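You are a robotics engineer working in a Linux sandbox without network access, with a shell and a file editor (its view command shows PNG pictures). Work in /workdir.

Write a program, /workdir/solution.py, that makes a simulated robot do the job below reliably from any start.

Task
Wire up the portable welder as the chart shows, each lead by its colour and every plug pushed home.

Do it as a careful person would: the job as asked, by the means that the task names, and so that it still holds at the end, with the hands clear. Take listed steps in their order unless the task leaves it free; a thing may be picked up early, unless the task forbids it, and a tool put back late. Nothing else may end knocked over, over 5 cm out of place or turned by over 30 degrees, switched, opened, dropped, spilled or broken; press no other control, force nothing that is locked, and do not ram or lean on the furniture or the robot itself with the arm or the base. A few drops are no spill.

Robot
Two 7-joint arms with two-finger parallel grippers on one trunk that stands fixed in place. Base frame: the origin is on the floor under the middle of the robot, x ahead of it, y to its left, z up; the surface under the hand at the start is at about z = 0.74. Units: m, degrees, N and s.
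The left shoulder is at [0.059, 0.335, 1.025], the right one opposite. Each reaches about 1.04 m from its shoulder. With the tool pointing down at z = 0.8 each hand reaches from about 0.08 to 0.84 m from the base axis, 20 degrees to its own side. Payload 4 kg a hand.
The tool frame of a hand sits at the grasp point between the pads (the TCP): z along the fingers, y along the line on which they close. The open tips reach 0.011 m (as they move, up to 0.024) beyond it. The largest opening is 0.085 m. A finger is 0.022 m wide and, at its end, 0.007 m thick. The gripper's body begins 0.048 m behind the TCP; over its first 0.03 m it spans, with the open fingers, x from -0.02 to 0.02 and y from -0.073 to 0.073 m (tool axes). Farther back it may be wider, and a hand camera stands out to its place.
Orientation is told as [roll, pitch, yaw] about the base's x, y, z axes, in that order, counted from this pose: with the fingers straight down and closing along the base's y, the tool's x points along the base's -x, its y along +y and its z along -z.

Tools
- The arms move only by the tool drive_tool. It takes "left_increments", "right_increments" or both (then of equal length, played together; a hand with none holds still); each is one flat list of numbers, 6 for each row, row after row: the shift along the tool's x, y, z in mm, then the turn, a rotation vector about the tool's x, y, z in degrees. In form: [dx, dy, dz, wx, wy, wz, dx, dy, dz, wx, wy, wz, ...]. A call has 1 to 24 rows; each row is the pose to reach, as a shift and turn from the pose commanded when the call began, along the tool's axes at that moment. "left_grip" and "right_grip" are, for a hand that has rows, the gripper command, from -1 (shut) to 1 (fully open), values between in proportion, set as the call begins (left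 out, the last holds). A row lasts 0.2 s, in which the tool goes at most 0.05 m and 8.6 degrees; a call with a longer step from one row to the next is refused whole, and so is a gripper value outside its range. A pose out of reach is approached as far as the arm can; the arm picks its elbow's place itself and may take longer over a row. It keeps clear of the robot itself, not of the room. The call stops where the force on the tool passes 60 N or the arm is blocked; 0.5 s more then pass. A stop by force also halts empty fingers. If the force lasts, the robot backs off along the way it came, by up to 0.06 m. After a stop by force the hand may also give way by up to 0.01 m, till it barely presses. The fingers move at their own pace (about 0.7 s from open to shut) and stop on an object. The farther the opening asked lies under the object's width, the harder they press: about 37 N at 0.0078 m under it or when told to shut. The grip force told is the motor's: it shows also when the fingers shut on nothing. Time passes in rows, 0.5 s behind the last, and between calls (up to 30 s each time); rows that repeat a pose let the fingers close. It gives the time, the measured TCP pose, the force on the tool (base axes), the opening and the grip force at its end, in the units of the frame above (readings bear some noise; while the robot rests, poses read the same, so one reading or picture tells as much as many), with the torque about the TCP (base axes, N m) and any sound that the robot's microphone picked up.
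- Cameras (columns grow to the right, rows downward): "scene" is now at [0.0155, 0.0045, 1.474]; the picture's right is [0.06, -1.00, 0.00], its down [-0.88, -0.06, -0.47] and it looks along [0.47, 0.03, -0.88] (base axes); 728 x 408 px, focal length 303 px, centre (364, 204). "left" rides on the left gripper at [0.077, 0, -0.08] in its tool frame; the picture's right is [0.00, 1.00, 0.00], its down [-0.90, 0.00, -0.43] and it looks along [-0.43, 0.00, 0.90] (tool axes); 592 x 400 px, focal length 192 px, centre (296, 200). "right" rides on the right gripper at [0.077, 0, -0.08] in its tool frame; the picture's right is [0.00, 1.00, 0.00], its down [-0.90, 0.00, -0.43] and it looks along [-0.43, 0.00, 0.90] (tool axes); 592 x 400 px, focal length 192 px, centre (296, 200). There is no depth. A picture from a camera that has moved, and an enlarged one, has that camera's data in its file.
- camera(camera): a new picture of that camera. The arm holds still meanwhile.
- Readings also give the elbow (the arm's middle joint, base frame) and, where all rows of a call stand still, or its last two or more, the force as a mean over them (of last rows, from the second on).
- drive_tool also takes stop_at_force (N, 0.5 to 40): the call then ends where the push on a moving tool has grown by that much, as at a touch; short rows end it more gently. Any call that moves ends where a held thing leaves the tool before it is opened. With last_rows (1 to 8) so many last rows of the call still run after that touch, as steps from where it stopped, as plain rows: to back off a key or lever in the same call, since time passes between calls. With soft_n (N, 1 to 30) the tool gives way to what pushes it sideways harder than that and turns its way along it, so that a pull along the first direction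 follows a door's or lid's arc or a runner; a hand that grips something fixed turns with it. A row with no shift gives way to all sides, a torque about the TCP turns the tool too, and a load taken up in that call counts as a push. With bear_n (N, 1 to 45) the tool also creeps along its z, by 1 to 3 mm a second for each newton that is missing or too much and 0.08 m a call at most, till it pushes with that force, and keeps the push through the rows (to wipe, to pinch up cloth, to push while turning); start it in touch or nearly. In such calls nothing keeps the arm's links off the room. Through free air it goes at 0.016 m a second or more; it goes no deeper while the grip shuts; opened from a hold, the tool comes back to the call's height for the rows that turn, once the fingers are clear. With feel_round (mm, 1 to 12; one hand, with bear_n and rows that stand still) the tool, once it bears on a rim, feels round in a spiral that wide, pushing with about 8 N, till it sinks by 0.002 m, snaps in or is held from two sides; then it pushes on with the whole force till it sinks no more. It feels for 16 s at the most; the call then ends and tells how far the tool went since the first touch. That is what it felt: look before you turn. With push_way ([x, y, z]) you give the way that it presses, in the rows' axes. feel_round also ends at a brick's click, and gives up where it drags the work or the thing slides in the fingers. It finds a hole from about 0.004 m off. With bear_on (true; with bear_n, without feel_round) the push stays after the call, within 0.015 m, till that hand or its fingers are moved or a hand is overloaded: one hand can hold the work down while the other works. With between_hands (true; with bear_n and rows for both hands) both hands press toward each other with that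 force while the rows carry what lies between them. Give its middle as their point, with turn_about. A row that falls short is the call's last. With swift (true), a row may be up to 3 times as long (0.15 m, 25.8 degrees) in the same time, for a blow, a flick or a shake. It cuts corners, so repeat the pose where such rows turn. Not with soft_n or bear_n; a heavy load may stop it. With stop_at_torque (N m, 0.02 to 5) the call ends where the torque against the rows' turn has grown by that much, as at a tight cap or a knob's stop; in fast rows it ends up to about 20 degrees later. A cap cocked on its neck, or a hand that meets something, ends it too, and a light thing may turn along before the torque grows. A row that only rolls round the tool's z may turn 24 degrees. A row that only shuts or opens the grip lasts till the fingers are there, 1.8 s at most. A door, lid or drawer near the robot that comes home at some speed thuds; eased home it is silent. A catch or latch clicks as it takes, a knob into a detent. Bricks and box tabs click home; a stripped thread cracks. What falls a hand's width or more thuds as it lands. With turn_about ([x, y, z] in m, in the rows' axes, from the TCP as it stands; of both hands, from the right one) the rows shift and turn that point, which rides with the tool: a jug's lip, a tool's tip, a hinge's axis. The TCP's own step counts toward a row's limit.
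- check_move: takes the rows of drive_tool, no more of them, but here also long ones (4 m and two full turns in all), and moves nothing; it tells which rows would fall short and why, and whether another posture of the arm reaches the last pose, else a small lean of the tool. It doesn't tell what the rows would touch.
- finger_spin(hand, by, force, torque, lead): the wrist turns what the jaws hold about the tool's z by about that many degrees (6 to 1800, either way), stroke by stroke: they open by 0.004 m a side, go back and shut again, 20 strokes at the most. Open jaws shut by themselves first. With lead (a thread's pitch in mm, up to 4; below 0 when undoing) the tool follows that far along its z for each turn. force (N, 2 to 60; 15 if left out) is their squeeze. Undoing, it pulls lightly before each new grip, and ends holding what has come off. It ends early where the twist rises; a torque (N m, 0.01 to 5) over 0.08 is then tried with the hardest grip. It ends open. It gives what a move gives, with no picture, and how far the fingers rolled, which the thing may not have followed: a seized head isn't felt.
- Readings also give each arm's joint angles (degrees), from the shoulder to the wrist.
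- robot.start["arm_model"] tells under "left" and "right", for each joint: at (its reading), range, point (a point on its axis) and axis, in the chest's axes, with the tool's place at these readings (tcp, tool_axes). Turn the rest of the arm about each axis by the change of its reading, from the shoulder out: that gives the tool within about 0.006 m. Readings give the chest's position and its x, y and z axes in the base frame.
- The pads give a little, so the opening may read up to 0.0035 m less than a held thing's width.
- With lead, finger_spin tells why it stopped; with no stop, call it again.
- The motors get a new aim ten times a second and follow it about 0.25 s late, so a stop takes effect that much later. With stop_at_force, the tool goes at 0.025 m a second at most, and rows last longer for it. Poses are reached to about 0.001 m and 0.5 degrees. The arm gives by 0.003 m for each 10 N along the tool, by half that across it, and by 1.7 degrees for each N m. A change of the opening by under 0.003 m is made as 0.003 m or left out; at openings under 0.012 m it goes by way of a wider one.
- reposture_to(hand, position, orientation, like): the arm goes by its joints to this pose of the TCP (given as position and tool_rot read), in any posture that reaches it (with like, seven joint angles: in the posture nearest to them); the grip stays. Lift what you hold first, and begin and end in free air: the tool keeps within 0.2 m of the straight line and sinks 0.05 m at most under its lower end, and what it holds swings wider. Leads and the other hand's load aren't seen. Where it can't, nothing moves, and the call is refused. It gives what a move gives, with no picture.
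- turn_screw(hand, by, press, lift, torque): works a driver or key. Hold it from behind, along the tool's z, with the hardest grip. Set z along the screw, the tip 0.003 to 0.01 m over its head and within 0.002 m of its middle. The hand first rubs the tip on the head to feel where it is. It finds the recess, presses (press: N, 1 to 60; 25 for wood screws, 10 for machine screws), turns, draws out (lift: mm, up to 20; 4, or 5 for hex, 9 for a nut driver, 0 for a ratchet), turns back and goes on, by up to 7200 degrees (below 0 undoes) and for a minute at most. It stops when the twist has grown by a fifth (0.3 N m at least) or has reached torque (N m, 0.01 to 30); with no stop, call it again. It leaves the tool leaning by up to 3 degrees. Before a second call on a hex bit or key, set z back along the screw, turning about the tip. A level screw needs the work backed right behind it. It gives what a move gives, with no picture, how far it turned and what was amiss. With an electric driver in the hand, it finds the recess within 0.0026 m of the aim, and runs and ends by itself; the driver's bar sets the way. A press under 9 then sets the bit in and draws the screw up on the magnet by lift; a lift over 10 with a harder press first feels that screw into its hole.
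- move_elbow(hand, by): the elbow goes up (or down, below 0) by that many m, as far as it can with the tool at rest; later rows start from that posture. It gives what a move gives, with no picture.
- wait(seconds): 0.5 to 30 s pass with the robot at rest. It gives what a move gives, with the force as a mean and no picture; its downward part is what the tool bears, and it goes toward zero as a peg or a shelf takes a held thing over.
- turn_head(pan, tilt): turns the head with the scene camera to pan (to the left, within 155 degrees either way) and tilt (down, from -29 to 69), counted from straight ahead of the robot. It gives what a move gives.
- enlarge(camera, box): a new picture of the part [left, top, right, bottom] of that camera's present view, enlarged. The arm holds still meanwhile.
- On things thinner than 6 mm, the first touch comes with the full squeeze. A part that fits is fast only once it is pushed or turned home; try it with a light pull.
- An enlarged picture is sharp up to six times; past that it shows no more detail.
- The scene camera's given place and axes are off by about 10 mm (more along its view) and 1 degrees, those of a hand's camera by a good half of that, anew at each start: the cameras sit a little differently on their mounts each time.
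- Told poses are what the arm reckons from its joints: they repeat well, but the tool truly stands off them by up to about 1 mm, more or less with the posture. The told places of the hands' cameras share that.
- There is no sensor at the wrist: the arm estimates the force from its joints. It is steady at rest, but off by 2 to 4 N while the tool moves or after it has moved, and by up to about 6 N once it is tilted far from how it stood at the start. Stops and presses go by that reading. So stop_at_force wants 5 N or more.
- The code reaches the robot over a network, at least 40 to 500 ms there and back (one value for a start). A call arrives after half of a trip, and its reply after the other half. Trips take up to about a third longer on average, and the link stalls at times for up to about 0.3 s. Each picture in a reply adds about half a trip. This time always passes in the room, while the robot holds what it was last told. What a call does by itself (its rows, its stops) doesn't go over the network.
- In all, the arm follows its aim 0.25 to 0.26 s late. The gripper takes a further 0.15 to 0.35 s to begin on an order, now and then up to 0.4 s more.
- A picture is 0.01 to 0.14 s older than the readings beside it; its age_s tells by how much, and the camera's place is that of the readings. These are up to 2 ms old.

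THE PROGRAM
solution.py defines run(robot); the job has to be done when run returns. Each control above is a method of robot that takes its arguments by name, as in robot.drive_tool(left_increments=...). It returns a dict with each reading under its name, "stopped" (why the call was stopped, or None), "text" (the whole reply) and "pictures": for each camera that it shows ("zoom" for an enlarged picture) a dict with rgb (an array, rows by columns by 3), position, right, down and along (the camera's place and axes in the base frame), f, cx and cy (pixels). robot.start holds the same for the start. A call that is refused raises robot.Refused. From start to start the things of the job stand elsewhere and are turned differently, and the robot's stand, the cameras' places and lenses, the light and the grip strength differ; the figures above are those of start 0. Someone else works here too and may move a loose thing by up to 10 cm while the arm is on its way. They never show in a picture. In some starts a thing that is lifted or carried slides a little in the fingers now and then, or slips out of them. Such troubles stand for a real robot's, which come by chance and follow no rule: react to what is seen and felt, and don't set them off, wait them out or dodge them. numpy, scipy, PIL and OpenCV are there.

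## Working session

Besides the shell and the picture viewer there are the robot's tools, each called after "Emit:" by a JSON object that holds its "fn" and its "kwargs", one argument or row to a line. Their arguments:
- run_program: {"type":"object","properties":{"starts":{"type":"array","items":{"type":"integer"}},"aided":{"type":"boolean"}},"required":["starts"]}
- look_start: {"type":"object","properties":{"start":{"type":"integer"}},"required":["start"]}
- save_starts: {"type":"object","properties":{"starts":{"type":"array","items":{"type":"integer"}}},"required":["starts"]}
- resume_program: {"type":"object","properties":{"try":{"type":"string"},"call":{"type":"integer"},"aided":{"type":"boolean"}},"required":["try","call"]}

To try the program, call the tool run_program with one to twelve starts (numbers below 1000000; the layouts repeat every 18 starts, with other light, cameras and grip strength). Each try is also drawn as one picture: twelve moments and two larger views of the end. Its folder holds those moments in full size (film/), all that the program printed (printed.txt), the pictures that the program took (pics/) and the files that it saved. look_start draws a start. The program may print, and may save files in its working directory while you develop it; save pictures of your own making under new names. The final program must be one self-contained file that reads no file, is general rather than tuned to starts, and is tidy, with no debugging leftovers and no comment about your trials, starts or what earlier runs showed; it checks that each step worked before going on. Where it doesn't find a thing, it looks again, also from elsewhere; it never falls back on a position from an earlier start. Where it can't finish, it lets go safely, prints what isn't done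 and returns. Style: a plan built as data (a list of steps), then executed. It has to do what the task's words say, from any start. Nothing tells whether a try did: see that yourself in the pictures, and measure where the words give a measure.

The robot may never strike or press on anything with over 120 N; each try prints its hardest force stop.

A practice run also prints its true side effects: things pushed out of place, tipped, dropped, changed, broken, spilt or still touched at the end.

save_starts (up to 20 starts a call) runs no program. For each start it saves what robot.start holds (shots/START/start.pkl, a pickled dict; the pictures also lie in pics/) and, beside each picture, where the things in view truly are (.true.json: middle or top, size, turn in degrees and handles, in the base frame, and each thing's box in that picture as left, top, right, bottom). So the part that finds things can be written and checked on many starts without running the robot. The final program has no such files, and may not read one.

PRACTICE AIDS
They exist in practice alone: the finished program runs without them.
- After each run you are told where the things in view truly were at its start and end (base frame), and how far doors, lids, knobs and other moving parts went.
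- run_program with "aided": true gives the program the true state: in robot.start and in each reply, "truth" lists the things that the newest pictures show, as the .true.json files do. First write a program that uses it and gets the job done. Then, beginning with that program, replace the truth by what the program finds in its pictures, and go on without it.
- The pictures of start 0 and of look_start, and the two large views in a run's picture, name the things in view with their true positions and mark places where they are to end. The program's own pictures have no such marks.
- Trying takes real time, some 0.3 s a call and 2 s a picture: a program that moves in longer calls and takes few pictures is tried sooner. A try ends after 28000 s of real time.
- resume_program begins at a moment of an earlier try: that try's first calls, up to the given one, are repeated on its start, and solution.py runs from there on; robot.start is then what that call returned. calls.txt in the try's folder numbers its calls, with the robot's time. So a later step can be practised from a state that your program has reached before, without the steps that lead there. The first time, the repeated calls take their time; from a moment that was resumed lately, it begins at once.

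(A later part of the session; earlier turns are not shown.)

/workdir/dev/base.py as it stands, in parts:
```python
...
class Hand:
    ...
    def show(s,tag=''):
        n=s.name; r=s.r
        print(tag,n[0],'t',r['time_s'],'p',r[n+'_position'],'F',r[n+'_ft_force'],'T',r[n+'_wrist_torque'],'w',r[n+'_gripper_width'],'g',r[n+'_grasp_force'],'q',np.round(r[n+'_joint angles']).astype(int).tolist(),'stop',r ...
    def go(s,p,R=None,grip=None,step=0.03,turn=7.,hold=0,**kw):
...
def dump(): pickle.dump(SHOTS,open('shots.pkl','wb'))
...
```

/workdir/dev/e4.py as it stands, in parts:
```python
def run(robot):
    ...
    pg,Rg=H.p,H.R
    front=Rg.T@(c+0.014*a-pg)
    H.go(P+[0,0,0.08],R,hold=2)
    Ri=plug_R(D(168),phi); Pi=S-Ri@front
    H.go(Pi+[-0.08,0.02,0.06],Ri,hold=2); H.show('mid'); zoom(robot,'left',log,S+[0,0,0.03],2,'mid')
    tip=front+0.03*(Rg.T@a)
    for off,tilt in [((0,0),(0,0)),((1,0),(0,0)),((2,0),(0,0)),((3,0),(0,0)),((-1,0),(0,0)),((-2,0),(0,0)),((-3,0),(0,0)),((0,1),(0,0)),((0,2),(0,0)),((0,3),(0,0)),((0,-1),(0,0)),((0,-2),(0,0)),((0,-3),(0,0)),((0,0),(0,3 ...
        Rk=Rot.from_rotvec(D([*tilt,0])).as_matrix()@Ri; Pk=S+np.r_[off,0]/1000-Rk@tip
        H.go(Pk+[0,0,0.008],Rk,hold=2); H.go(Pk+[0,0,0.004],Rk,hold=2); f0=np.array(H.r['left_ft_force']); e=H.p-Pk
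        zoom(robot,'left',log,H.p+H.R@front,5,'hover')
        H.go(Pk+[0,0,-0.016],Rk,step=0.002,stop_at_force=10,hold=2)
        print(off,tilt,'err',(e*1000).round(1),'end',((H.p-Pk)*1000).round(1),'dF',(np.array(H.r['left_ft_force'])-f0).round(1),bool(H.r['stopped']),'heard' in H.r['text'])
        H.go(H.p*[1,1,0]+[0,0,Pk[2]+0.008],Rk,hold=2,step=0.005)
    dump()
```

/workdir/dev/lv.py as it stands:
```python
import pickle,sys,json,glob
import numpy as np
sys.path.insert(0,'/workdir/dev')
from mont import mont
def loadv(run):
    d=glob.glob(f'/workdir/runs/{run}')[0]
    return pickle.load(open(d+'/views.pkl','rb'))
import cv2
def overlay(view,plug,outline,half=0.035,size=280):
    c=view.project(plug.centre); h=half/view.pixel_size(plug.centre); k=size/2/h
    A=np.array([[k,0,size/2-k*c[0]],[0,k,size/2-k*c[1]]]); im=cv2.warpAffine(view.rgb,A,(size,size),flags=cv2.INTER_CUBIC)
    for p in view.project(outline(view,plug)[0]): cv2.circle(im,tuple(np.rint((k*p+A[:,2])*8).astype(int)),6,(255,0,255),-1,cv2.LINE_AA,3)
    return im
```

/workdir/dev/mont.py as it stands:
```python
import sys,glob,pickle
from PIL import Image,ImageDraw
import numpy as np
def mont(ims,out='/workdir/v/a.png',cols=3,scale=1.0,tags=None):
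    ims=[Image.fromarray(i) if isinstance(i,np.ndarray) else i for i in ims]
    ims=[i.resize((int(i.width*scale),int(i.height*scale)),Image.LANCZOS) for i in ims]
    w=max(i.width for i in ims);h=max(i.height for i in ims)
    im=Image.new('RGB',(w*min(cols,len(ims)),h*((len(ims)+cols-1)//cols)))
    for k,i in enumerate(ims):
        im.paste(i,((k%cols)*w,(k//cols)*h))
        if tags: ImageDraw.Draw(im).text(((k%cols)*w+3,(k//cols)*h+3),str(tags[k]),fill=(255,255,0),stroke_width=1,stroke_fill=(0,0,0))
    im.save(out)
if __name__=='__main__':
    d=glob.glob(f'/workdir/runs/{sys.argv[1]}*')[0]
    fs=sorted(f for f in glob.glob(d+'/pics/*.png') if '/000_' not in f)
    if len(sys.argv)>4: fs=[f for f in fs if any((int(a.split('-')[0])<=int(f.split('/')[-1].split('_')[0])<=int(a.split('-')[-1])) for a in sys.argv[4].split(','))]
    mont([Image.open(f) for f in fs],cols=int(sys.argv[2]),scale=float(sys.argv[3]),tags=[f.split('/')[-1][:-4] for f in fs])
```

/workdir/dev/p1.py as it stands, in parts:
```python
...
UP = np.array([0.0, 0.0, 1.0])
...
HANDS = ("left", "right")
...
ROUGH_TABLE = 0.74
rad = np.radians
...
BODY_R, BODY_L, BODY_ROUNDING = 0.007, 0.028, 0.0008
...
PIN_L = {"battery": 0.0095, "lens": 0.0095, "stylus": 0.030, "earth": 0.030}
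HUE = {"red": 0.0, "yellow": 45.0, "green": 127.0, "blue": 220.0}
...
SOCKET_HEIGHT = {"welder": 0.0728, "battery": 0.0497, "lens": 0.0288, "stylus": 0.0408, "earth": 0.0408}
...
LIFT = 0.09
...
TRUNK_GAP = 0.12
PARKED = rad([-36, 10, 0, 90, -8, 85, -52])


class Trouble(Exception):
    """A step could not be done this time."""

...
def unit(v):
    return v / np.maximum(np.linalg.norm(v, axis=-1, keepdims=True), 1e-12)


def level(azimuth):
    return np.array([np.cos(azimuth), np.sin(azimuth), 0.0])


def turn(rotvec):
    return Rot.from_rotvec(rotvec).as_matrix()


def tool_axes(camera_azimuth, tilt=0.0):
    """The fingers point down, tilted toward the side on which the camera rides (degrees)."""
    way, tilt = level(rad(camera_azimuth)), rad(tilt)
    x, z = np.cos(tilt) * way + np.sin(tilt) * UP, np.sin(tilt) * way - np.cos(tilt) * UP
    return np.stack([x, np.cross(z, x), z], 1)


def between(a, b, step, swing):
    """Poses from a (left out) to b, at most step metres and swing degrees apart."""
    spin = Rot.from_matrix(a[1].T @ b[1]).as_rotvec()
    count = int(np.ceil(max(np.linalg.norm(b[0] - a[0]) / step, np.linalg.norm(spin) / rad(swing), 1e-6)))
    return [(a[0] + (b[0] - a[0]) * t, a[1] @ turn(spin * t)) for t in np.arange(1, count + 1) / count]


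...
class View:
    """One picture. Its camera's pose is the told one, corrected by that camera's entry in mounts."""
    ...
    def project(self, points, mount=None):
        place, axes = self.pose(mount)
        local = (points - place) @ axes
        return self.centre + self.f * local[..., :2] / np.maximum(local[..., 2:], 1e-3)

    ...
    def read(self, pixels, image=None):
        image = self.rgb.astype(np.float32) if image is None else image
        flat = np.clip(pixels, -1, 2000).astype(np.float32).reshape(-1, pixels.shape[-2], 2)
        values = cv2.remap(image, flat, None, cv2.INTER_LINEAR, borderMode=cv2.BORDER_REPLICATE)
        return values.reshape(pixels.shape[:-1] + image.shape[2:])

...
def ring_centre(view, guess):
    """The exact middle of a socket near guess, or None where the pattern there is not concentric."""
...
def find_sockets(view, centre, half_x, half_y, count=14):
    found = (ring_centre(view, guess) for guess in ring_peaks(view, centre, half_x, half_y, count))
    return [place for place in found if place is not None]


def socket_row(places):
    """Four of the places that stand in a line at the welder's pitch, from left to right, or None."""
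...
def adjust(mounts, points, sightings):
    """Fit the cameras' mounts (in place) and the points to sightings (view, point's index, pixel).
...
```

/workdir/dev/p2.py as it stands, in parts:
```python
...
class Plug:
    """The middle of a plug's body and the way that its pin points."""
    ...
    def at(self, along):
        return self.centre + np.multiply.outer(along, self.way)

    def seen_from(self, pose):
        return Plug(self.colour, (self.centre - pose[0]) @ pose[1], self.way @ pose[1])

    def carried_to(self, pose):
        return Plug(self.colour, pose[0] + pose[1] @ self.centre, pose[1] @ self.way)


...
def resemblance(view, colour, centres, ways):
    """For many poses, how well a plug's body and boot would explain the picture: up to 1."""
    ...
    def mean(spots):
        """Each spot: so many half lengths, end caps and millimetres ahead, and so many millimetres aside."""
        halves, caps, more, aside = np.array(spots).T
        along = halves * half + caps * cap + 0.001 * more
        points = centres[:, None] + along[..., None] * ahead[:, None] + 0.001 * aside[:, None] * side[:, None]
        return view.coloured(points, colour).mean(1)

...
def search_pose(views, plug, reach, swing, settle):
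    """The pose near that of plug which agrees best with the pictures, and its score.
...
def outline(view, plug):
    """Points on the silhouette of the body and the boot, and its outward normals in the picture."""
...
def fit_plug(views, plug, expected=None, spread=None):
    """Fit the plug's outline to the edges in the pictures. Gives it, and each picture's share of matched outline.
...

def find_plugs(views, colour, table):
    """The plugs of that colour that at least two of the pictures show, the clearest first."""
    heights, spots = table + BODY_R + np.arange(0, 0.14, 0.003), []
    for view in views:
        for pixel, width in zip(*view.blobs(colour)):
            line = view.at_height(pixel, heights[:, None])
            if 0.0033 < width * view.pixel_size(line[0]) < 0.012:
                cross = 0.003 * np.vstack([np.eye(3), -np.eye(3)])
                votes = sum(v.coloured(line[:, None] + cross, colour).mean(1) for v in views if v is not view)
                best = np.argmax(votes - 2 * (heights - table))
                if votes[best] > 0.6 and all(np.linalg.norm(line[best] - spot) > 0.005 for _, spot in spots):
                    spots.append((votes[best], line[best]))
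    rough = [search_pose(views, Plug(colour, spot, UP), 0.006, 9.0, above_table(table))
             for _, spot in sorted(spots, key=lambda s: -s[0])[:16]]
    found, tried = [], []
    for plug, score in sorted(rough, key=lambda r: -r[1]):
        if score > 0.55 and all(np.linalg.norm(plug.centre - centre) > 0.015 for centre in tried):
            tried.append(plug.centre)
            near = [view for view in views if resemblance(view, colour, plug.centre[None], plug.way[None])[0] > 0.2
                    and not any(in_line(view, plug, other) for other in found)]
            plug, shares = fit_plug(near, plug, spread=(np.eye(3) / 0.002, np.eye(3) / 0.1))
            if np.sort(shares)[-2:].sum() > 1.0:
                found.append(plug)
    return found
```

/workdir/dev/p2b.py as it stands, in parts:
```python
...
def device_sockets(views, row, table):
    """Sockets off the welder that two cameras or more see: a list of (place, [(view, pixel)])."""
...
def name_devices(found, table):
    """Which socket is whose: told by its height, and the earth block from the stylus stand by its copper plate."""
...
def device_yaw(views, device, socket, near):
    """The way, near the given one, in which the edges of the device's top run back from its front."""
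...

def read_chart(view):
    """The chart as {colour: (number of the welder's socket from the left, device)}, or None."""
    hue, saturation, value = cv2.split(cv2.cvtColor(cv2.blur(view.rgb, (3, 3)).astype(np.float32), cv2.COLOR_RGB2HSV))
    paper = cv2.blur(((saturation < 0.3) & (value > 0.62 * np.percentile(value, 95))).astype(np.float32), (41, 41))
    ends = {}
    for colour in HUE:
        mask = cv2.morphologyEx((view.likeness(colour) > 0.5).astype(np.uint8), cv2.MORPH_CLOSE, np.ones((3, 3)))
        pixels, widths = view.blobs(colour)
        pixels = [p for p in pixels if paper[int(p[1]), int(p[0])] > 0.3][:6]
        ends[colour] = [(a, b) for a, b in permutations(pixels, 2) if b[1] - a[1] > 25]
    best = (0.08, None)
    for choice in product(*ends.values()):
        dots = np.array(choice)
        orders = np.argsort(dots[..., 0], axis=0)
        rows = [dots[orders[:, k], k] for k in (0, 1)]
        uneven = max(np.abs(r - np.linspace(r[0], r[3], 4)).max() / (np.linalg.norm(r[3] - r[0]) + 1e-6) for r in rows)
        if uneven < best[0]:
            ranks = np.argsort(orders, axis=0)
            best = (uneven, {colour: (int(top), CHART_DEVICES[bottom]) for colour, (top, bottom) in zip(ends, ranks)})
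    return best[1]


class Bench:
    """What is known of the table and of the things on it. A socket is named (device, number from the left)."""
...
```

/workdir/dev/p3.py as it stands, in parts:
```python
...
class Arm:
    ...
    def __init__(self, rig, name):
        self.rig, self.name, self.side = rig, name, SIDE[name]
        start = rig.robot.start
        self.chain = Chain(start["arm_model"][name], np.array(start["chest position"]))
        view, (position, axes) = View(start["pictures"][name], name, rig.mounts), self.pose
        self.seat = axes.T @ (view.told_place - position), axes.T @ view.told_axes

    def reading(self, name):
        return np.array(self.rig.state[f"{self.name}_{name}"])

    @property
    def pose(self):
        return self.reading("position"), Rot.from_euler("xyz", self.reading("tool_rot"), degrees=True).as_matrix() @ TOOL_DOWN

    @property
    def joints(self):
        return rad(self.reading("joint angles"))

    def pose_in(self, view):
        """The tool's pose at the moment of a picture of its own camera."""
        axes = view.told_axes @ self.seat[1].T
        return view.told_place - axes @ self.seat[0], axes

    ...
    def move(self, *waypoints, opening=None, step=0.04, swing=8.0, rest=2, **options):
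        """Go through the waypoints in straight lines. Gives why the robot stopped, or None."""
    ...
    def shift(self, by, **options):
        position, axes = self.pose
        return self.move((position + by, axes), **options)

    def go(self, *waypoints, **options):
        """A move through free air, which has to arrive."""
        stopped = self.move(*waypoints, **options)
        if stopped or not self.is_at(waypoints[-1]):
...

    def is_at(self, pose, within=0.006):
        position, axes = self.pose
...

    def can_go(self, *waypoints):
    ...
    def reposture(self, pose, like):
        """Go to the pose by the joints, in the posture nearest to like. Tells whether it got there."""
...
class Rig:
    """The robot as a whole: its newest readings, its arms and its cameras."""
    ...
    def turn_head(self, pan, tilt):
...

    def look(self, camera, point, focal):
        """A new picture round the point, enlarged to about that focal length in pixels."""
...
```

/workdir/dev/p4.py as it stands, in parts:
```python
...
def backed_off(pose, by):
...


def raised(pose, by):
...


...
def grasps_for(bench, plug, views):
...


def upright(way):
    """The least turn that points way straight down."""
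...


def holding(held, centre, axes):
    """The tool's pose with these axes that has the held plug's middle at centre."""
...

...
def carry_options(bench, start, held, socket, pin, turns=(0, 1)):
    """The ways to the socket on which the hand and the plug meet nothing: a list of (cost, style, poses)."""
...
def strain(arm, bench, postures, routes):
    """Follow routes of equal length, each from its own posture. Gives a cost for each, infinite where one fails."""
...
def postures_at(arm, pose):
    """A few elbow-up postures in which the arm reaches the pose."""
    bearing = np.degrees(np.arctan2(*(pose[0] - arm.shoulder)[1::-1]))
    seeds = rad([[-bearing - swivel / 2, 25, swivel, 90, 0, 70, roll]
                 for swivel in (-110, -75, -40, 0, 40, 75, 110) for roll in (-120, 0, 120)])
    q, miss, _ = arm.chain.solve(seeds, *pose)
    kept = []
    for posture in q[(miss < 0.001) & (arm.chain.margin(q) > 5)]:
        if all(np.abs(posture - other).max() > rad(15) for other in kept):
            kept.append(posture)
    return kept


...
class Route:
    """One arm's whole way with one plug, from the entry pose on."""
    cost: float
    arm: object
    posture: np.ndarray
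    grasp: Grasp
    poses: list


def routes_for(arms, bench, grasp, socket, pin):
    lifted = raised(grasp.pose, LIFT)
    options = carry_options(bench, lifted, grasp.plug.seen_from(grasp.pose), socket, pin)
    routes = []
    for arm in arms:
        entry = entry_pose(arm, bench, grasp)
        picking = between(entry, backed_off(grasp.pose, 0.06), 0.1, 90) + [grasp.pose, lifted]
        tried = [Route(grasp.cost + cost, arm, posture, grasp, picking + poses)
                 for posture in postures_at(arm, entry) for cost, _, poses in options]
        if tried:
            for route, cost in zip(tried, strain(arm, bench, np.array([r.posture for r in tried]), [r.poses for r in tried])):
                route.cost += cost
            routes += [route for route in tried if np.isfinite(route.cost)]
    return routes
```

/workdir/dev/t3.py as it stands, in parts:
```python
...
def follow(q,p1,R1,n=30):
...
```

```bash
cd /workdir/dev; sed -i 's/bearing = np.degrees(np.arctan2/bearing = arm.side * np.degrees(np.arctan2/' p4.py; sed -i '/^WRIST = /d' p1.py
python3 - <<'E'
s=open('p3.py').read()
s=s.replace('''        view, (position, axes) = View(start''','''        self.shoulder = self.chain.points[1]
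        view, (position, axes) = View(start''')
open('p3.py','w').write(s)
E
cat > p5.py <<'E'


# ---------------------------------------------------------------- the job

class Job:
    """The steps of the plan. Each raises Trouble if it can't confirm its result."""

    def __init__(self, robot):
        self.rig = Rig(robot)
        self.arms = list(self.rig.arms.values())
        self.bench, self.chart, self.views = None, None, []

    # -- getting ready

    def park(self, arm):
        """Put the open hand aside, where its camera looks along the row of devices."""
        pose = (np.array([0.36, 0.50 * arm.side, 1.08]), tool_axes(90 * arm.side, -10))
        if not (arm.is_at(pose) or arm.reposture(pose, PARKED)):
            arm.move((np.array([0.38, 0.15 * arm.side, 1.10]), turn(upright(arm.pose[1][:, 2])) @ arm.pose[1]))
            if not arm.reposture(pose, PARKED):
                arm.go(pose)
        if arm.reading("gripper_width") < 0.08:
            arm.move(opening=0.085)

    def clear_the_view(self):
        for arm in self.arms:
            position, axes = arm.pose
            arm.move((np.array([0.38, arm.side * max(0.3, arm.side * position[1]), 1.10]), axes))
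        for arm in self.arms:
            self.park(arm)
        self.rig.turn_head(pan=0, tilt=57)

    def find_welder(self):
        for x, y in product((0.48, 0.68, 0.3), (0, 0.25, -0.25)):
            guess = np.array([x, y, ROUGH_TABLE + SOCKET_HEIGHT["welder"]])
            row = socket_row(find_sockets(self.rig.look("scene", guess, 900), guess, 0.2, 0.3))
            if row is not None:
                return row
        raise Trouble("the welder's sockets are not to be seen")

    def measure_bench(self):
        """Look at the sockets with all cameras, and fit the cameras' mounts and the sockets' places together."""
        row = self.find_welder()
        middle = row.mean(0)
        views = [self.rig.look("scene", middle + [0, y, -0.03], 900) for y in (0.15, -0.15)]
        for arm in self.arms:
            views.append(self.rig.look(arm.name, middle + [0, 0.1 * arm.side, -0.03], 450))
            for offset, azimuth, tilt in CALIBRATION_POSES:
                pose = (middle + offset, tool_axes(azimuth * arm.side, tilt))
                if arm.can_go(pose):
                    arm.go(pose)
                    views.append(self.rig.look(arm.name, middle, 260))
            arm.move((middle + [-0.13, 0.1 * arm.side, 0.25], tool_axes(0)))
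            self.park(arm)
        rows = [(view, socket_row(find_sockets(view, middle, 0.06, 0.10))) for view in views]
        sightings = [(view, i, view.project(seen[i])) for view, seen in rows if seen is not None for i in range(4)]
        if any(sum(view.camera == hand for view, _, _ in sightings) < 12 for hand in HANDS):
            raise Trouble("a hand's camera did not see the welder's sockets")
        row, _ = adjust(self.rig.mounts, row, sightings)
        table = row[:, 2].mean() - SOCKET_HEIGHT["welder"]
        devices = name_devices(device_sockets(views, row, table), table)
        if len(devices) < len(PIN_L):
            raise Trouble(f"no socket found on the {', '.join(set(PIN_L) - set(devices))}")
        sightings += [(view, 4 + k, pixel) for k, (_, group) in enumerate(devices.values()) for view, pixel in group]
        places, misses = adjust(self.rig.mounts, np.r_[row, [place for place, _ in devices.values()]], sightings)
        if np.median(misses) > 0.0015:
            raise Trouble("the pictures of the sockets do not agree")
        sockets = dict(zip([("welder", i) for i in range(4)] + [(device, 0) for device in devices], places))
        yaws = {"welder": np.arctan2(*(places[0] - places[3])[1::-1]) - np.pi / 2}
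        yaws.update({device: device_yaw(views, device, sockets[device, 0], yaws["welder"]) for device in devices})
        self.bench = Bench(np.median([p[2] - SOCKET_HEIGHT[name] for (name, _), p in sockets.items()]), sockets, yaws)
        note("bench", table=self.bench.table, miss=1000 * np.median(misses), sockets=places[[0, 3, 4, 5, 6, 7], :2].ravel())

    def read_chart(self):
        behind = self.bench.middle("welder") + 0.27 * level(self.bench.yaws["welder"]) + 0.09 * UP
        for aside, focal in ((0, 800), (0, 600), (0.12, 800), (-0.12, 800)):
            self.chart = read_chart(self.rig.look("scene", behind + [0, aside, 0], focal))
            if self.chart:
                note("chart", chart=self.chart)
                return
        raise Trouble("the chart can't be read")

    def survey(self):
        """Look over the bench from the head and from both parked hands, and note the loose plugs."""
        for arm in self.arms:
            self.park(arm)
        middle = self.bench.middle("welder") + [-0.08, 0, -0.05]
        self.views = [self.rig.look("scene", middle, 640)]
        self.views += [self.rig.look(arm.name, middle + [0, 0.1 * arm.side, 0], 420) for arm in self.arms]
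        self.bench.loose = []
        for colour in HUE:
            seated = [self.bench.seated(socket, colour) for socket, owner in self.bench.filled.items() if owner == colour]
            if len(seated) < 2:
                plugs = find_plugs(self.views, colour, self.bench.table, seated)
                self.bench.loose += plugs[:2 - len(seated)]

    # -- one lead

    def connect(self, device):
        """Put both plugs of the device's lead into their sockets."""
        colour, number = next((colour, number) for colour, (number, end) in self.chart.items() if end == device)
        while True:
            sockets = [socket for socket in (("welder", number), (device, 0)) if socket not in self.bench.filled]
            if not sockets:
                return
            self.survey()
            self.plug_one(colour, sockets, PIN_L[device])

    def plug_one(self, colour, sockets, pin):
        route, socket = self.choose_route(colour, sockets, pin)
        arm = route.arm
        try:
            grasp = self.reach_plug(arm, route.grasp)
            held = self.take(arm, grasp)
            try:
                held = self.carry(arm, held, socket, pin)
                self.push_home(arm, held, socket, pin)
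            except Trouble:
                self.put_back(arm, grasp)
                raise
            self.let_go(arm, socket, colour)
        finally:
            self.withdraw(arm)

    def choose_route(self, colour, sockets, pin):
        """Pick a plug, a socket and an arm, and bring that arm to the start of a route that it can follow."""
        plugs = [plug for plug in self.bench.loose if plug.colour == colour]
        note("plugs " + colour, **{f"p{i}": np.r_[p.centre, p.way] for i, p in enumerate(plugs)})
        if not plugs:
            raise Trouble(f"no loose {colour} plug is to be seen")
        choices = []
        for plug in plugs:
            for grasp, socket in product(grasps_for(self.bench, plug, self.views)[:2], sockets):
                distance = np.linalg.norm(self.bench.sockets[socket] - plug.centre)
                choices += [(route.cost + 8 * distance, route, socket) for route in routes_for(self.arms, self.bench, grasp, socket, pin)]
        tried = []
        for _, route, socket in sorted(choices, key=lambda choice: choice[0]):
            arm = route.arm
            if len(tried) == 6:
                break
            if sum(arm is a and np.abs(route.posture - q).max() < rad(10) for a, q in tried) < 2:
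                tried.append((arm, route.posture))
                for other in self.arms:
                    if other is not arm:
                        self.park(other)
                ok = arm.reposture(route.entry, route.posture)
                good = ok and arm.can_go(*route.poses)
                note("route", arm=arm.name, socket=socket, style=route.grasp.style, cost=route.cost, q=np.degrees(route.posture), ok=ok, good=good)
                if good:
                    return route, socket
        raise Trouble(f"no way found to take a {colour} plug to its socket")

    def reach_plug(self, arm, grasp):
        """Hover over the plug and look at it closely. Gives the grasp, set by that look."""
        arm.go(backed_off(grasp.pose, 0.06), opening=grasp.opening)
        close = self.rig.look(arm.name, grasp.plug.centre, 700)
        plug, shares = fit_plug([close] + self.views, grasp.plug, spread=(np.eye(3) / 0.003, np.eye(3) / 0.15))
        ahead, reverse = resemblance(close, plug.colour, np.tile(plug.centre, (2, 1)), np.array([plug.way, -plug.way]))
        note("close", moved=1000 * (plug.centre - grasp.plug.centre), way=plug.way, shares=shares, ahead=ahead, reverse=reverse, show=(close, plug))
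        if shares[0] < 0.5 or ahead < max(0.5, reverse):
            raise Trouble(f"the {plug.colour} plug is not where it was seen")
        self.bench.loose = [plug if other is grasp.plug else other for other in self.bench.loose]
        grasps = grasps_for(self.bench, plug, [close] + self.views)
        if not grasps:
            raise Trouble(f"the fingers have no room round the {plug.colour} plug")
        return min(grasps, key=lambda g: g.cost - 0.3 * (g.style == grasp.style))

    def take(self, arm, grasp):
        """Grip the plug and lift it. Gives its pose in the tool frame."""
        arm.go(backed_off(grasp.pose, 0.03), opening=grasp.opening)
        if arm.move(grasp.pose, step=0.004, stop_at_force=8):
            note("touch", short=1000 * (arm.pose[0] - grasp.pose[0]))
            if not arm.is_at(grasp.pose, 0.003):
                raise Trouble("the fingers met something on their way down")
            arm.shift(0.001 * UP)
        held = grasp.plug.seen_from(arm.pose)
        arm.move(opening=0.0)
        note("grip", style=grasp.style, width=1000 * arm.reading("gripper_width"), force=arm.reading("grasp_force"))
        if not arm.holds_plug:
            arm.move(opening=grasp.opening)
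            raise Trouble(f"the fingers did not shut cleanly on the {held.colour} plug")
        self.bench.loose = [plug for plug in self.bench.loose if plug.colour != held.colour]
        return Plug(held.colour, held.centre * [1, 0, 1], unit(held.way * [1, 0, 1]))

    def look_in_hand(self, arm, held):
        """Where the plug now sits between the pads."""
        if not arm.holds_plug:
            raise Trouble(f"the {held.colour} plug has left the fingers")
        view = self.rig.look(arm.name, held.carried_to(arm.pose).centre, 900)
        pose = arm.pose_in(view)
        expected, flat = held.carried_to(pose), np.eye(3) - np.outer(pose[1][:, 1], pose[1][:, 1])
        spread = (np.diag([1 / 0.002, 1 / 0.001, 1 / 0.002]) @ pose[1].T, np.diag([1 / 0.1, 1 / 0.02, 1 / 0.1]) @ pose[1].T)
        plug, shares = fit_plug([view], expected, spread=spread)
        if shares[0] < 0.75:
            guess, _ = search_pose([view], expected, 0.006, 0.4,
                                   lambda c, w: (expected.centre + (c - expected.centre) @ flat, unit(w @ flat), 0.0))
            plug, shares = max((plug, shares), fit_plug([view], guess, spread=spread), key=lambda fit: fit[1][0])
        new = plug.seen_from(pose)
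        note("held", by=1000 * (new.centre - held.centre), slant=np.degrees(np.arctan2(-new.way[0], new.way[2])), wy=new.way[1], share=shares[0], show=(view, plug))
        if shares[0] < 0.5:
            raise Trouble(f"the {held.colour} plug can't be made out in the fingers")
        return new

    def carry(self, arm, held, socket, pin):
        """Lift the plug, turn it pin down beside the socket, and find the socket from there."""
        arm.go(raised(arm.pose, LIFT), step=0.02)
        held = self.look_in_hand(arm, held)
        options = carry_options(self.bench, arm.pose, held, socket, pin)
        costs = [] if not options else strain(arm, self.bench, np.tile(arm.joints, (len(options), 1)), [o[2] for o in options])
        for _, style, poses in sorted(((min(a, 9) + b, style, poses) for a, (b, style, poses) in zip(costs, options)), key=lambda o: o[0]):
            if arm.can_go(*poses):
                break
        else:
            raise Trouble(f"the arm can't bring the {held.colour} plug to its socket")
        arm.go(*poses[:-2], step=0.025)
        note("carried", heading=np.degrees(style[0]), turns=style[1], extra=style[2], q=np.degrees(arm.joints), F=arm.reading("ft_force"))
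        place = self.bench.sockets[socket]
        view = self.rig.look(arm.name, place, 900)
        found = ring_centre(view, place)
        note("socket", off=None if found is None else 1000 * (found - place), show=(view, None))
        if found is not None:
            self.bench.sockets[socket] = found
        return self.look_in_hand(arm, held)

    def over_socket(self, arm, held, socket, height):
        """The pose in which the plug stands upright with its body that high over the socket."""
        axes = turn(upright(arm.pose[1] @ held.way)) @ arm.pose[1]
        return holding(held, self.bench.sockets[socket] + UP * (BODY_L / 2 + height), axes)

    def push_home(self, arm, held, socket, pin):
        for _ in range(3):
            arm.go(self.over_socket(arm, held, socket, pin + 0.02), step=0.015)
            for _ in range(3):
                arm.go(self.over_socket(arm, held, socket, pin + 0.004), step=0.006)
                held = self.look_in_hand(arm, held)
                tip = held.carried_to(arm.pose).at(BODY_L / 2 + pin)
                if np.linalg.norm((tip - self.bench.sockets[socket])[:2]) < 0.001:
                    break
            self.rig.heard, free = "", arm.reading("ft_force")
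            stopped = arm.move(self.over_socket(arm, held, socket, -0.005), step=0.0015, stop_at_force=25)
            gap = held.carried_to(arm.pose).at(BODY_L / 2)[2] - self.bench.sockets[socket][2]
            push = arm.reading("ft_force") - free
            note("push", heard=self.rig.heard.strip(), gap=1000 * gap, F=push, stopped=bool(stopped))
            if "snap" in self.rig.heard:
                arm.shift(UP * max(push[2] - 3, 0) * 0.00013)
                return
            arm.shift(UP * (pin + 0.01 - gap), step=0.004)
            held = self.look_in_hand(arm, held)
        raise Trouble(f"the {held.colour} plug does not go home")

    def let_go(self, arm, socket, colour):
        arm.move(opening=0.024)
        arm.go(backed_off(arm.pose, 0.04), step=0.015)
        seated = self.bench.seated(socket, colour)
        view = self.rig.look(arm.name, seated.centre, 900)
        plug, shares = fit_plug([view], seated, spread=(np.diag([1 / 0.0002, 1 / 0.0002, 1 / 0.01]), np.eye(3) / 0.01))
        note("seated", off=1000 * (plug.centre - seated.centre), share=shares[0], show=(view, plug))
        self.bench.filled[socket] = colour

    def put_back(self, arm, grasp):
        """Lay a plug that is still in the fingers down where it was taken."""
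        if arm.holds_plug:
            arm.shift(0.06 * UP)
            arm.move(raised(grasp.pose, LIFT), step=0.025)
            arm.move(raised(grasp.pose, 0.03))
            arm.move(raised(grasp.pose, 0.001), step=0.004, stop_at_force=8)
        arm.move(opening=0.03)

    def withdraw(self, arm):
        """Take the empty hand back and up, out from among the cords."""
        position, axes = backed_off(arm.pose, 0.02)
        high = np.r_[position[:2], max(position[2], self.bench.table + 0.30)]
        arm.move((position, axes), (high, turn(upright(axes[:, 2]) / 2) @ axes), step=0.025)


PLAN = [
    ("clear_the_view",),
    ("measure_bench",),
    ("read_chart",),
    ("connect", "lens"),
    ("connect", "stylus"),
    ("connect", "battery"),
    ("connect", "earth"),
    ("survey",),
]


def run(robot):
    job = Job(robot)
    for name, *arguments in PLAN:
        for _ in range(2):
            try:
                getattr(job, name)(*arguments)
                break
            except Trouble as trouble:
                print(f"{name} {' '.join(arguments)}: {trouble}")
    print("filled", len(job.bench.filled))
E
python3 - <<'E'
s=open('p1.py').read()
s=s.replace('PARKED = rad([-36, 10, 0, 90, -8, 85, -52])\n','''PARKED = rad([-36, 10, 0, 90, -8, 85, -52])

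# From where each hand looks at the welder to calibrate its camera: offset, camera azimuth and tilt.
CALIBRATION_POSES = [((-0.03, 0, 0.17), 90, 0), ((-0.09, 0, 0.16), 0, 0), ((-0.03, 0, 0.16), -80, 0), ((-0.13, 0, 0.11), -20, 45)]
''')
open('p1.py','w').write(s)
s=open('p2.py').read()
s=s.replace('''def find_plugs(views, colour, table):
    """The plugs of that colour that at least two of the pictures show, the clearest first."""''','''def find_plugs(views, colour, table, known=()):
    """The plugs of that colour, other than the known ones, that two pictures or more show; the clearest first."""''')
s=s.replace("found, tried = [], []","found, tried = list(known), [plug.centre for plug in known]").replace("""                found.append(plug)
    return found""","""                found.append(plug)
    return found[len(known):]""")
open('p2.py','w').write(s)
s=open('p3.py').read()
s=s.replace('''    def pose_in(self''','''    @property
    def holds_plug(self):
        return 0.0105 < self.reading("gripper_width") < 0.016

    def pose_in(self''')
open('p3.py','w').write(s)
s=open('p4.py').read()
s=s.replace("    grasp: Grasp\n    poses","    grasp: Grasp\n    entry: tuple\n    poses").replace("posture, grasp, picking + poses)","posture, grasp, entry, picking + poses)")
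s=s.replace("picking = between(entry, backed_off(grasp.pose, 0.06), 0.1, 90)","picking = between(entry, backed_off(grasp.pose, 0.06), 0.15, 90)")
open('p4.py','w').write(s)
E
cat > dbg.py <<'E'


import pickle as _pk, sys as _sys, traceback as _tb
_V=[];_SH=[];_LOG=open('log.txt','w');_RIG=[]
_look=Rig.look
def _look2(self,camera,point,focal):
    v=_look(self,camera,point,focal); v.number=len(_V)
    _V.append(dict(rgb=v.rgb,cam=camera,f=v.f,cx=v.centre[0]+.5,cy=v.centre[1]+.5,position=v.told_place,right=v.told_axes[:,0],down=v.told_axes[:,1],along=v.told_axes[:,2],point=np.array(point),by=_sys._getframe(1).f_code.co_name,t=self.state['time_s'],mounts={k:m.copy() for k,m in self.mounts.items()},state={k:x for k,x in self.state.items() if k not in('pictures','arm_model','text')},seat={k:a.seat for k,a in self.arms.items()},bench=_bench()))
    return v
Rig.look=_look2
_JOB=[]
_ji=Job.__init__
def _ji2(self,robot): _ji(self,robot); _JOB.append(self)
Job.__init__=_ji2
def _bench():
    b=_JOB[-1].bench if _JOB else None
    return b and dict(table=b.table,sockets=dict(b.sockets),yaws=dict(b.yaws),filled=dict(b.filled),loose=[(p.colour,p.centre,p.way) for p in b.loose])
def _f(x):
    if isinstance(x,np.ndarray) and x.ndim: return '['+' '.join(_f(y) for y in x)+']'
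    if isinstance(x,(float,np.floating,np.ndarray)): return ('%.3f' if abs(x)<1 else '%.1f' if abs(x)<30 else '%.0f')%x
    return str(x)
def note(tag,show=None,**k):
    if show:
        v,p=show; _V[v.number].setdefault('show',[]).append((tag,p and (p.colour,p.centre,p.way))); tag+=f' #{v.number}'
    _LOG.write(f"{_JOB[-1].rig.state['time_s']:.0f} {tag} "+' '.join(f'{a}={_f(b)}' for a,b in k.items())+'\n'); _LOG.flush()
_print=print
def print(*a): _print(*a); note('PRINT '+' '.join(map(str,a)))
_run=run
def run(robot):
    try: _run(robot)
    except Exception: _LOG.write(_tb.format_exc()); raise
    finally: _pk.dump(_V,open('views.pkl','wb')); _LOG.flush()
E
cat > mk.sh <<'E'
cd /workdir/dev; cat p1.py p2.py p2b.py p3.py p4.py p5.py > lib.py; cat lib.py dbg.py > ../solution.py; python3 -c "import ast;ast.parse(open('../solution.py').read())"
E
sh mk.sh; python3 t6.py | cut -c1-100 | tail -11
```

```text
  t 3.9
17 8 [0.47 0.12 0.81] 5
  r 16 (70, 0, 0.03) 0.6 | weld   8 l 2.0 hd 29 | styl  16 l 1.8 hd 16
  r 10 (70, 0, 0.03) 0.7 | weld  11 l 1.1 hd 29 | styl  23 l 1.1 hd 28
  y 24 (70, 0, 0.03) 0.5 | weld  32 r 0.6 hd 5 | batt  24 r 0.6 hd 52
  y 16 (70, 0, 0.022) 0.5 | weld  22 r 0.6 hd 5 | batt  17 r 0.6 hd 52
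  g 24 (70, 0, 0.03) 0.5 | weld  24 l 0.8 hd 43 | eart  28 l 0.3 hd 0
  g 24 (70, 0, 0.03) 0.5 | weld  32 r 0.6 hd -7 | eart  38 l 0.3 hd 0
  b  8 (78, 0, 0.022) 1.9 | weld  15 r 1.3 hd 5 | lens   4 r 1.6 hd 14
  b 24 (70, 0, 0.022) 0.7 | weld  20 r 0.4 hd 5 | lens   8 r 1.3 hd 14
  t 4.4
```

Emit:
{"fn": "run_program", "kwargs": {
  "starts": [9]
}}

```text
start 9: the program ran to its end; ended at 570 s after 323 calls; force stops 0; side effects: none; picture: runs/009_start9/film.png
truly, at the start (base frame, m): yellow lead middle [0.238, 0.296, 0.743]; yellow plug middle [0.272, 0.177, 0.747], turned 21.0 degrees; yellow plug middle [0.308, 0.194, 0.747], turned 20.0 degrees; blue lead middle [0.348, -0.19, 0.744]; blue plug middle [0.345, -0.062, 0.747], turned 175.0 degrees; blue plug middle [0.388, -0.075, 0.747], turned 172.0 degrees; red lead middle [0.367, 0.252, 0.743]; red plug middle [0.344, 0.12, 0.747], turned -171.0 degrees; red plug middle [0.384, 0.119, 0.747], turned -14.0 degrees; green lead middle [0.386, -0.105, 0.743]; green plug middle [0.358, 0.023, 0.747], turned -172.0 degrees; green plug middle [0.397, 0.033, 0.747], turned -171.0 degrees; stylus stand middle [0.472, -0.13, 0.797], turned -81.0 degrees; lens stand middle [0.494, 0.184, 0.795], turned -85.0 degrees; portable welder middle [0.499, 0.027, 0.776], turned -87.0 degrees; earth block middle [0.481, -0.244, 0.76], turned -97.0 degrees
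truly, at the end (base frame, m): yellow lead middle [0.404, 0.161, 0.762]; yellow plug middle [0.288, 0.137, 0.747], turned -98.0 degrees; yellow plug middle [0.353, 0.14, 0.758], turned 144.0 degrees; blue lead middle [0.429, -0.057, 0.767]; blue plug middle [0.338, 0.003, 0.75], turned -161.0 degrees; blue plug middle [0.367, -0.019, 0.747], turned 174.0 degrees; red lead middle [0.466, 0.143, 0.758]; red plug middle [0.335, 0.121, 0.747], turned -87.0 degrees; red plug middle [0.376, 0.134, 0.75], turned -17.0 degrees; green lead middle [0.384, -0.104, 0.743]; green plug middle [0.361, 0.024, 0.747], turned 175.0 degrees; green plug middle [0.397, 0.033, 0.747], turned -20.0 degrees; purple cloth middle [0.409, 0.519, 0.753], its own corners [[0.283, 0.609, 0.746], [0.282, 0.423, 0.748], [0.553, 0.45, 0.746], [0.546, 0.606, 0.746]], 64% lying open; pink mailer left inner wall middle [0.36, -0.498, 0.741], turned to 0.0 degrees (shut 90.0, open 0.0); pink mailer left wall top middle [0.36, -0.53, 0.741], turned to 0.0 degrees (shut 90.0, open 0.0); wooden tray middle [0.41, 0.515, 0.749], turned -90.0 degrees
truly, parts that move: pink mailer left inner wall turns from 90 (shut) to 0 (open) degrees: 0 at the start, 0 to 0 on the way, 0 at the end; pink mailer left wall top turns from 90 (shut) to 0 (open) degrees: 0 at the start, 0 to 0 on the way, 0 at the end; pink mailer left outer wall turns from 90 (shut) to 0 (open) degrees: -0 at the start, -0 to -0 on the way, -0 at the end
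connect lens: the blue plug does not go home
connect lens: the blue plug does not go home
connect stylus: the left hand did not get where it was sent: it fell short
connect stylus: the red plug does not go home
connect battery: the yellow plug does not go home
connect battery: the yellow plug does not go home
connect earth: no way found to take a green plug to its socket
connect earth: no loose green plug is to be seen
filled 0
```

```bash
cd /workdir/dev; cat > sh.py <<'E'
# usage: sh.py RUN numbers(a-b,c) cols scale  -> views with overlays
from lv import *
exec(open('/workdir/dev/lib.py').read())
def mkview(v): return View(v,v['cam'],v['mounts'])
def drawn(v):
    w=mkview(v); im=v['rgb'].copy()
    for tag,p in v.get('show',[]):
        if p:
            for q in w.project(outline(w,Plug(*p))[0]): cv2.circle(im,tuple(np.rint(q*8).astype(int)),10,(255,0,255),-1,cv2.LINE_AA,3)
    if v['by']=='survey' and 0:
        pass
    return im
if __name__=='__main__':
    V=loadv(sys.argv[1]); ns=[n for a in sys.argv[2].split(',') for n in range(int(a.split('-')[0]),int(a.split('-')[-1])+1) if n<len(V)]
    mont([drawn(V[n]) for n in ns],cols=int(sys.argv[3]),scale=float(sys.argv[4]),tags=[f"{n} {V[n]['by']}" for n in ns])
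E
head -32 ../runs/009_start9/log.txt; python3 sh.py 009_start9 13-24 4 0.7
```

```text
75 bench table=0.739 miss=0.317 sockets=[0.473 0.089 0.479 -0.036 0.514 0.285 0.462 0.182 0.441 -0.135 0.450 -0.240]
75 chart chart={'red': (3, 'stylus'), 'yellow': (1, 'battery'), 'green': (2, 'earth'), 'blue': (0, 'lens')}
75 plugs blue p0=[0.344 -0.062 0.747 0.124 0.992 -0.006] p1=[0.388 -0.074 0.747 0.161 0.987 -0.017]
91 route arm=left socket=('welder', 0) style=(70, 0, 0.03) cost=0.633 q=[26.9 40 -63 66 35 92 15.4] ok=True good=True
93 close #17 moved=[-1.1 -0.430 -0.554] way=[0.107 0.993 -0.059] shares=[0.942 0.744 0.662 0.969] ahead=1.0 reverse=0.467
99 grip style=(70, 0, 0.03) width=14.0 force=25.1
101 held #18 by=[0.632 0.190 1.3] slant=74 wy=0.028 share=0.667
110 carried heading=41 turns=0 extra=0.000 q=[88 64 24.7 89 46 74 -141] F=[-1.4 0.700 -1.4]
110 socket #19 off=None
110 held #20 by=[-0.891 -0.373 1.5] slant=77 wy=0.020 share=0.597
114 held #21 by=[-3.5 0.133 8.7] slant=66 wy=0.021 share=0.590
116 held #22 by=[1.7 -0.207 -2.7] slant=65 wy=0.013 share=0.667
117 held #23 by=[0.743 0.163 -1.3] slant=65 wy=0.022 share=0.650
121 push heard= gap=2.2 F=[1.4 1.3 14.8] stopped=False
123 held #24 by=[0.226 -0.095 -1.6] slant=71 wy=0.016 share=0.651
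126 held #25 by=[0.215 -0.121 -0.476] slant=70 wy=0.005 share=0.635
130 push heard= gap=3.1 F=[-0.100 1.9 17.0] stopped=False
132 held #26 by=[0.094 0.025 -1.2] slant=77 wy=0.006 share=0.632
136 held #27 by=[-0.174 0.001 0.005] slant=78 wy=0.007 share=0.632
139 push heard= gap=4.4 F=[-2.7 -0.300 17.0] stopped=False
141 held #28 by=[0.631 0.133 -0.980] slant=79 wy=0.016 share=0.620
157 PRINT connect lens: the blue plug does not go home 
164 plugs blue p0=[0.375 -0.023 0.747 0.127 0.992 0.017] p1=[0.344 -0.046 0.748 -0.651 0.753 -0.091]
174 route arm=right socket=('welder', 0) style=(70, -8, 0.03) cost=3.5 q=[43 15.4 4.3 86 -1.2 79 -138] ok=True good=True
176 close #32 moved=[0.392 0.751 -0.258] way=[0.135 0.991 0.012] shares=[1.0 1.0 0.682 1.0] ahead=1.0 reverse=0.467
180 touch short=[-0.013 -0.749 2.2]
183 grip style=(70, 0, 0.03) width=14.0 force=24.5
185 held #33 by=[0.312 0.212 0.771] slant=69 wy=0.007 share=0.698
191 carried heading=-9.2 turns=0 extra=0.000 q=[93 54 14.1 106 74 62 -156] F=[0.300 0.700 -2.7]
191 socket #34 off=[0.367 0.131 0.000]
191 held #35 by=[-0.487 0.179 1.0] slant=71 wy=0.005 share=0.833
195 held #36 by=[-0.995 -0.153 1.5] slant=72 wy=-0.003 share=0.712
```

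View /workdir/v/a.png

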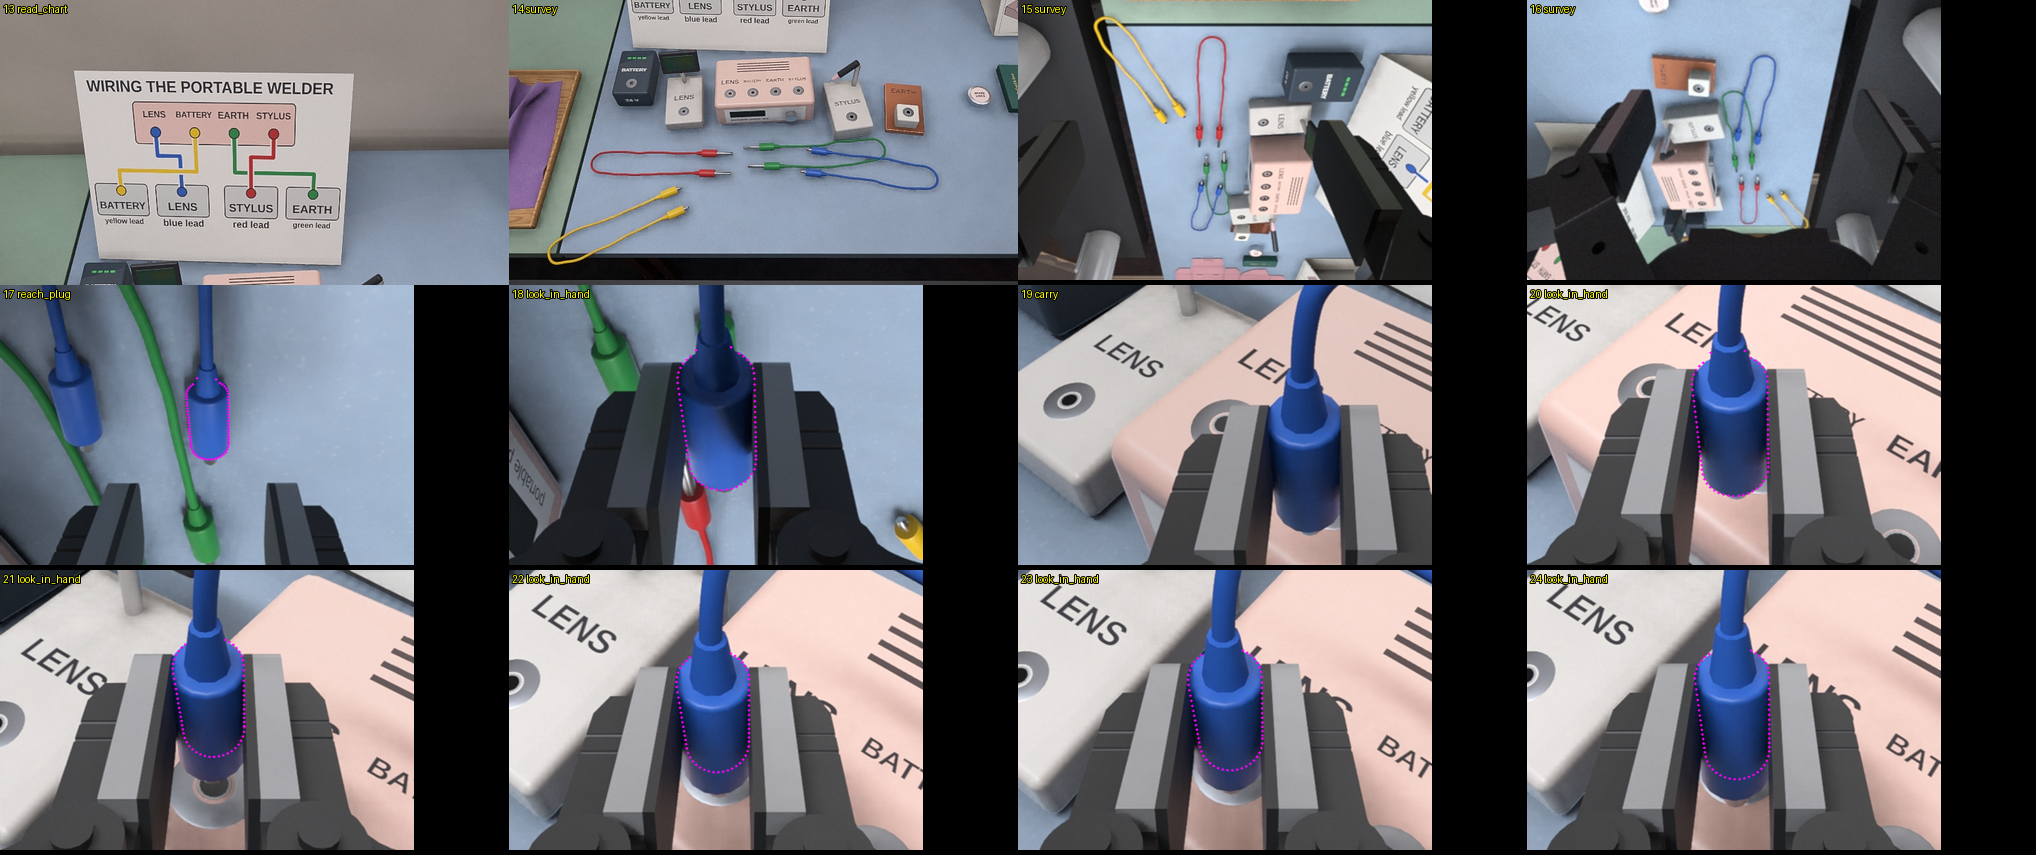

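```bash
cd /workdir/dev; grep -E "push|grip|socket|touch|PRINT" ../runs/009_start9/log.txt | tail -n +9 | cut -c1-110; python3 -c "
from sh import *
V=loadv('009_start9'); ns=[n for n,v in enumerate(V) if v['by']=='look_in_hand']; ns=ns[10::5][:12]
mont([drawn(V[n])[30:350,170:420] for n in ns],cols=6,scale=1.3,tags=ns)"
```

```text
174 route arm=right socket=('welder', 0) style=(70, -8, 0.03) cost=3.5 q=[43 15.4 4.3 86 -1.2 79 -138] ok=True
180 touch short=[-0.013 -0.749 2.2]
183 grip style=(70, 0, 0.03) width=14.0 force=24.5
191 socket #34 off=[0.367 0.131 0.000]
198 push heard= gap=2.1 F=[-1.0 -1.1 12.7] stopped=False
209 push heard= gap=2.6 F=[-0.800 -3.4 15.2] stopped=False
218 push heard= gap=1.7 F=[0.200 -1.8 12.2] stopped=False
235 PRINT connect lens: the blue plug does not go home 
251 route arm=left socket=('welder', 3) style=(70, 0, 0.022) cost=1.2 q=[27.4 8.2 -0.414 95 0.058 77 -118] ok=
259 grip style=(70, 0, 0.022) width=14.0 force=24.6
266 socket #48 off=None
280 push heard= gap=-2.8 F=[-0.600 -0.400 5.2] stopped=False
302 PRINT connect stylus: the left hand did not get where it was sent: it fell short 
317 route arm=left socket=('welder', 3) style=(60, 0, 0.03) cost=0.465 q=[-30 35 -93 94 35 88 -145] ok=True go
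325 grip style=(70, 0, 0.03) width=13.6 force=25.0
332 socket #60 off=None
343 push heard= gap=22.3 F=[0.300 0.400 0.300] stopped=True
355 push heard= gap=25.3 F=[-0.100 0.000 0.300] stopped=True
367 push heard= gap=1.3 F=[-0.100 3.4 10.7] stopped=False
385 PRINT connect stylus: the red plug does not go home 
402 route arm=right socket=('welder', 1) style=(70, 0, 0.022) cost=0.742 q=[75 35 17.0 56 -9.7 90 54] ok=True 
410 grip style=(70, 0, 0.022) width=14.0 force=25.4
420 socket #76 off=None
430 push heard= gap=2.0 F=[-2.5 1.1 13.5] stopped=False
439 push heard= gap=1.3 F=[-1.8 -3.4 12.9] stopped=False
448 push heard= gap=0.366 F=[-0.300 -1.1 6.6] stopped=False
462 PRINT connect battery: the yellow plug does not go home 
488 route arm=right socket=('welder', 1) style=(70, 0, 0.03) cost=0.405 q=[78 36 27.9 56 -15.9 91 84] ok=True 
496 grip style=(70, 0, 0.03) width=14.0 force=24.8
508 socket #90 off=[-0.180 1.0 0.000]
519 push heard= gap=2.6 F=[-0.900 -1.3 11.5] stopped=False
528 push heard= gap=1.8 F=[-1.1 -2.5 9.2] stopped=False
537 push heard= gap=1.2 F=[-1.3 -2.1 9.7] stopped=False
551 PRINT connect battery: the yellow plug does not go home 
565 PRINT connect earth: no way found to take a green plug to its socket 
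565 PRINT connect earth: no loose green plug is to be seen 
565 PRINT filled 0 
```

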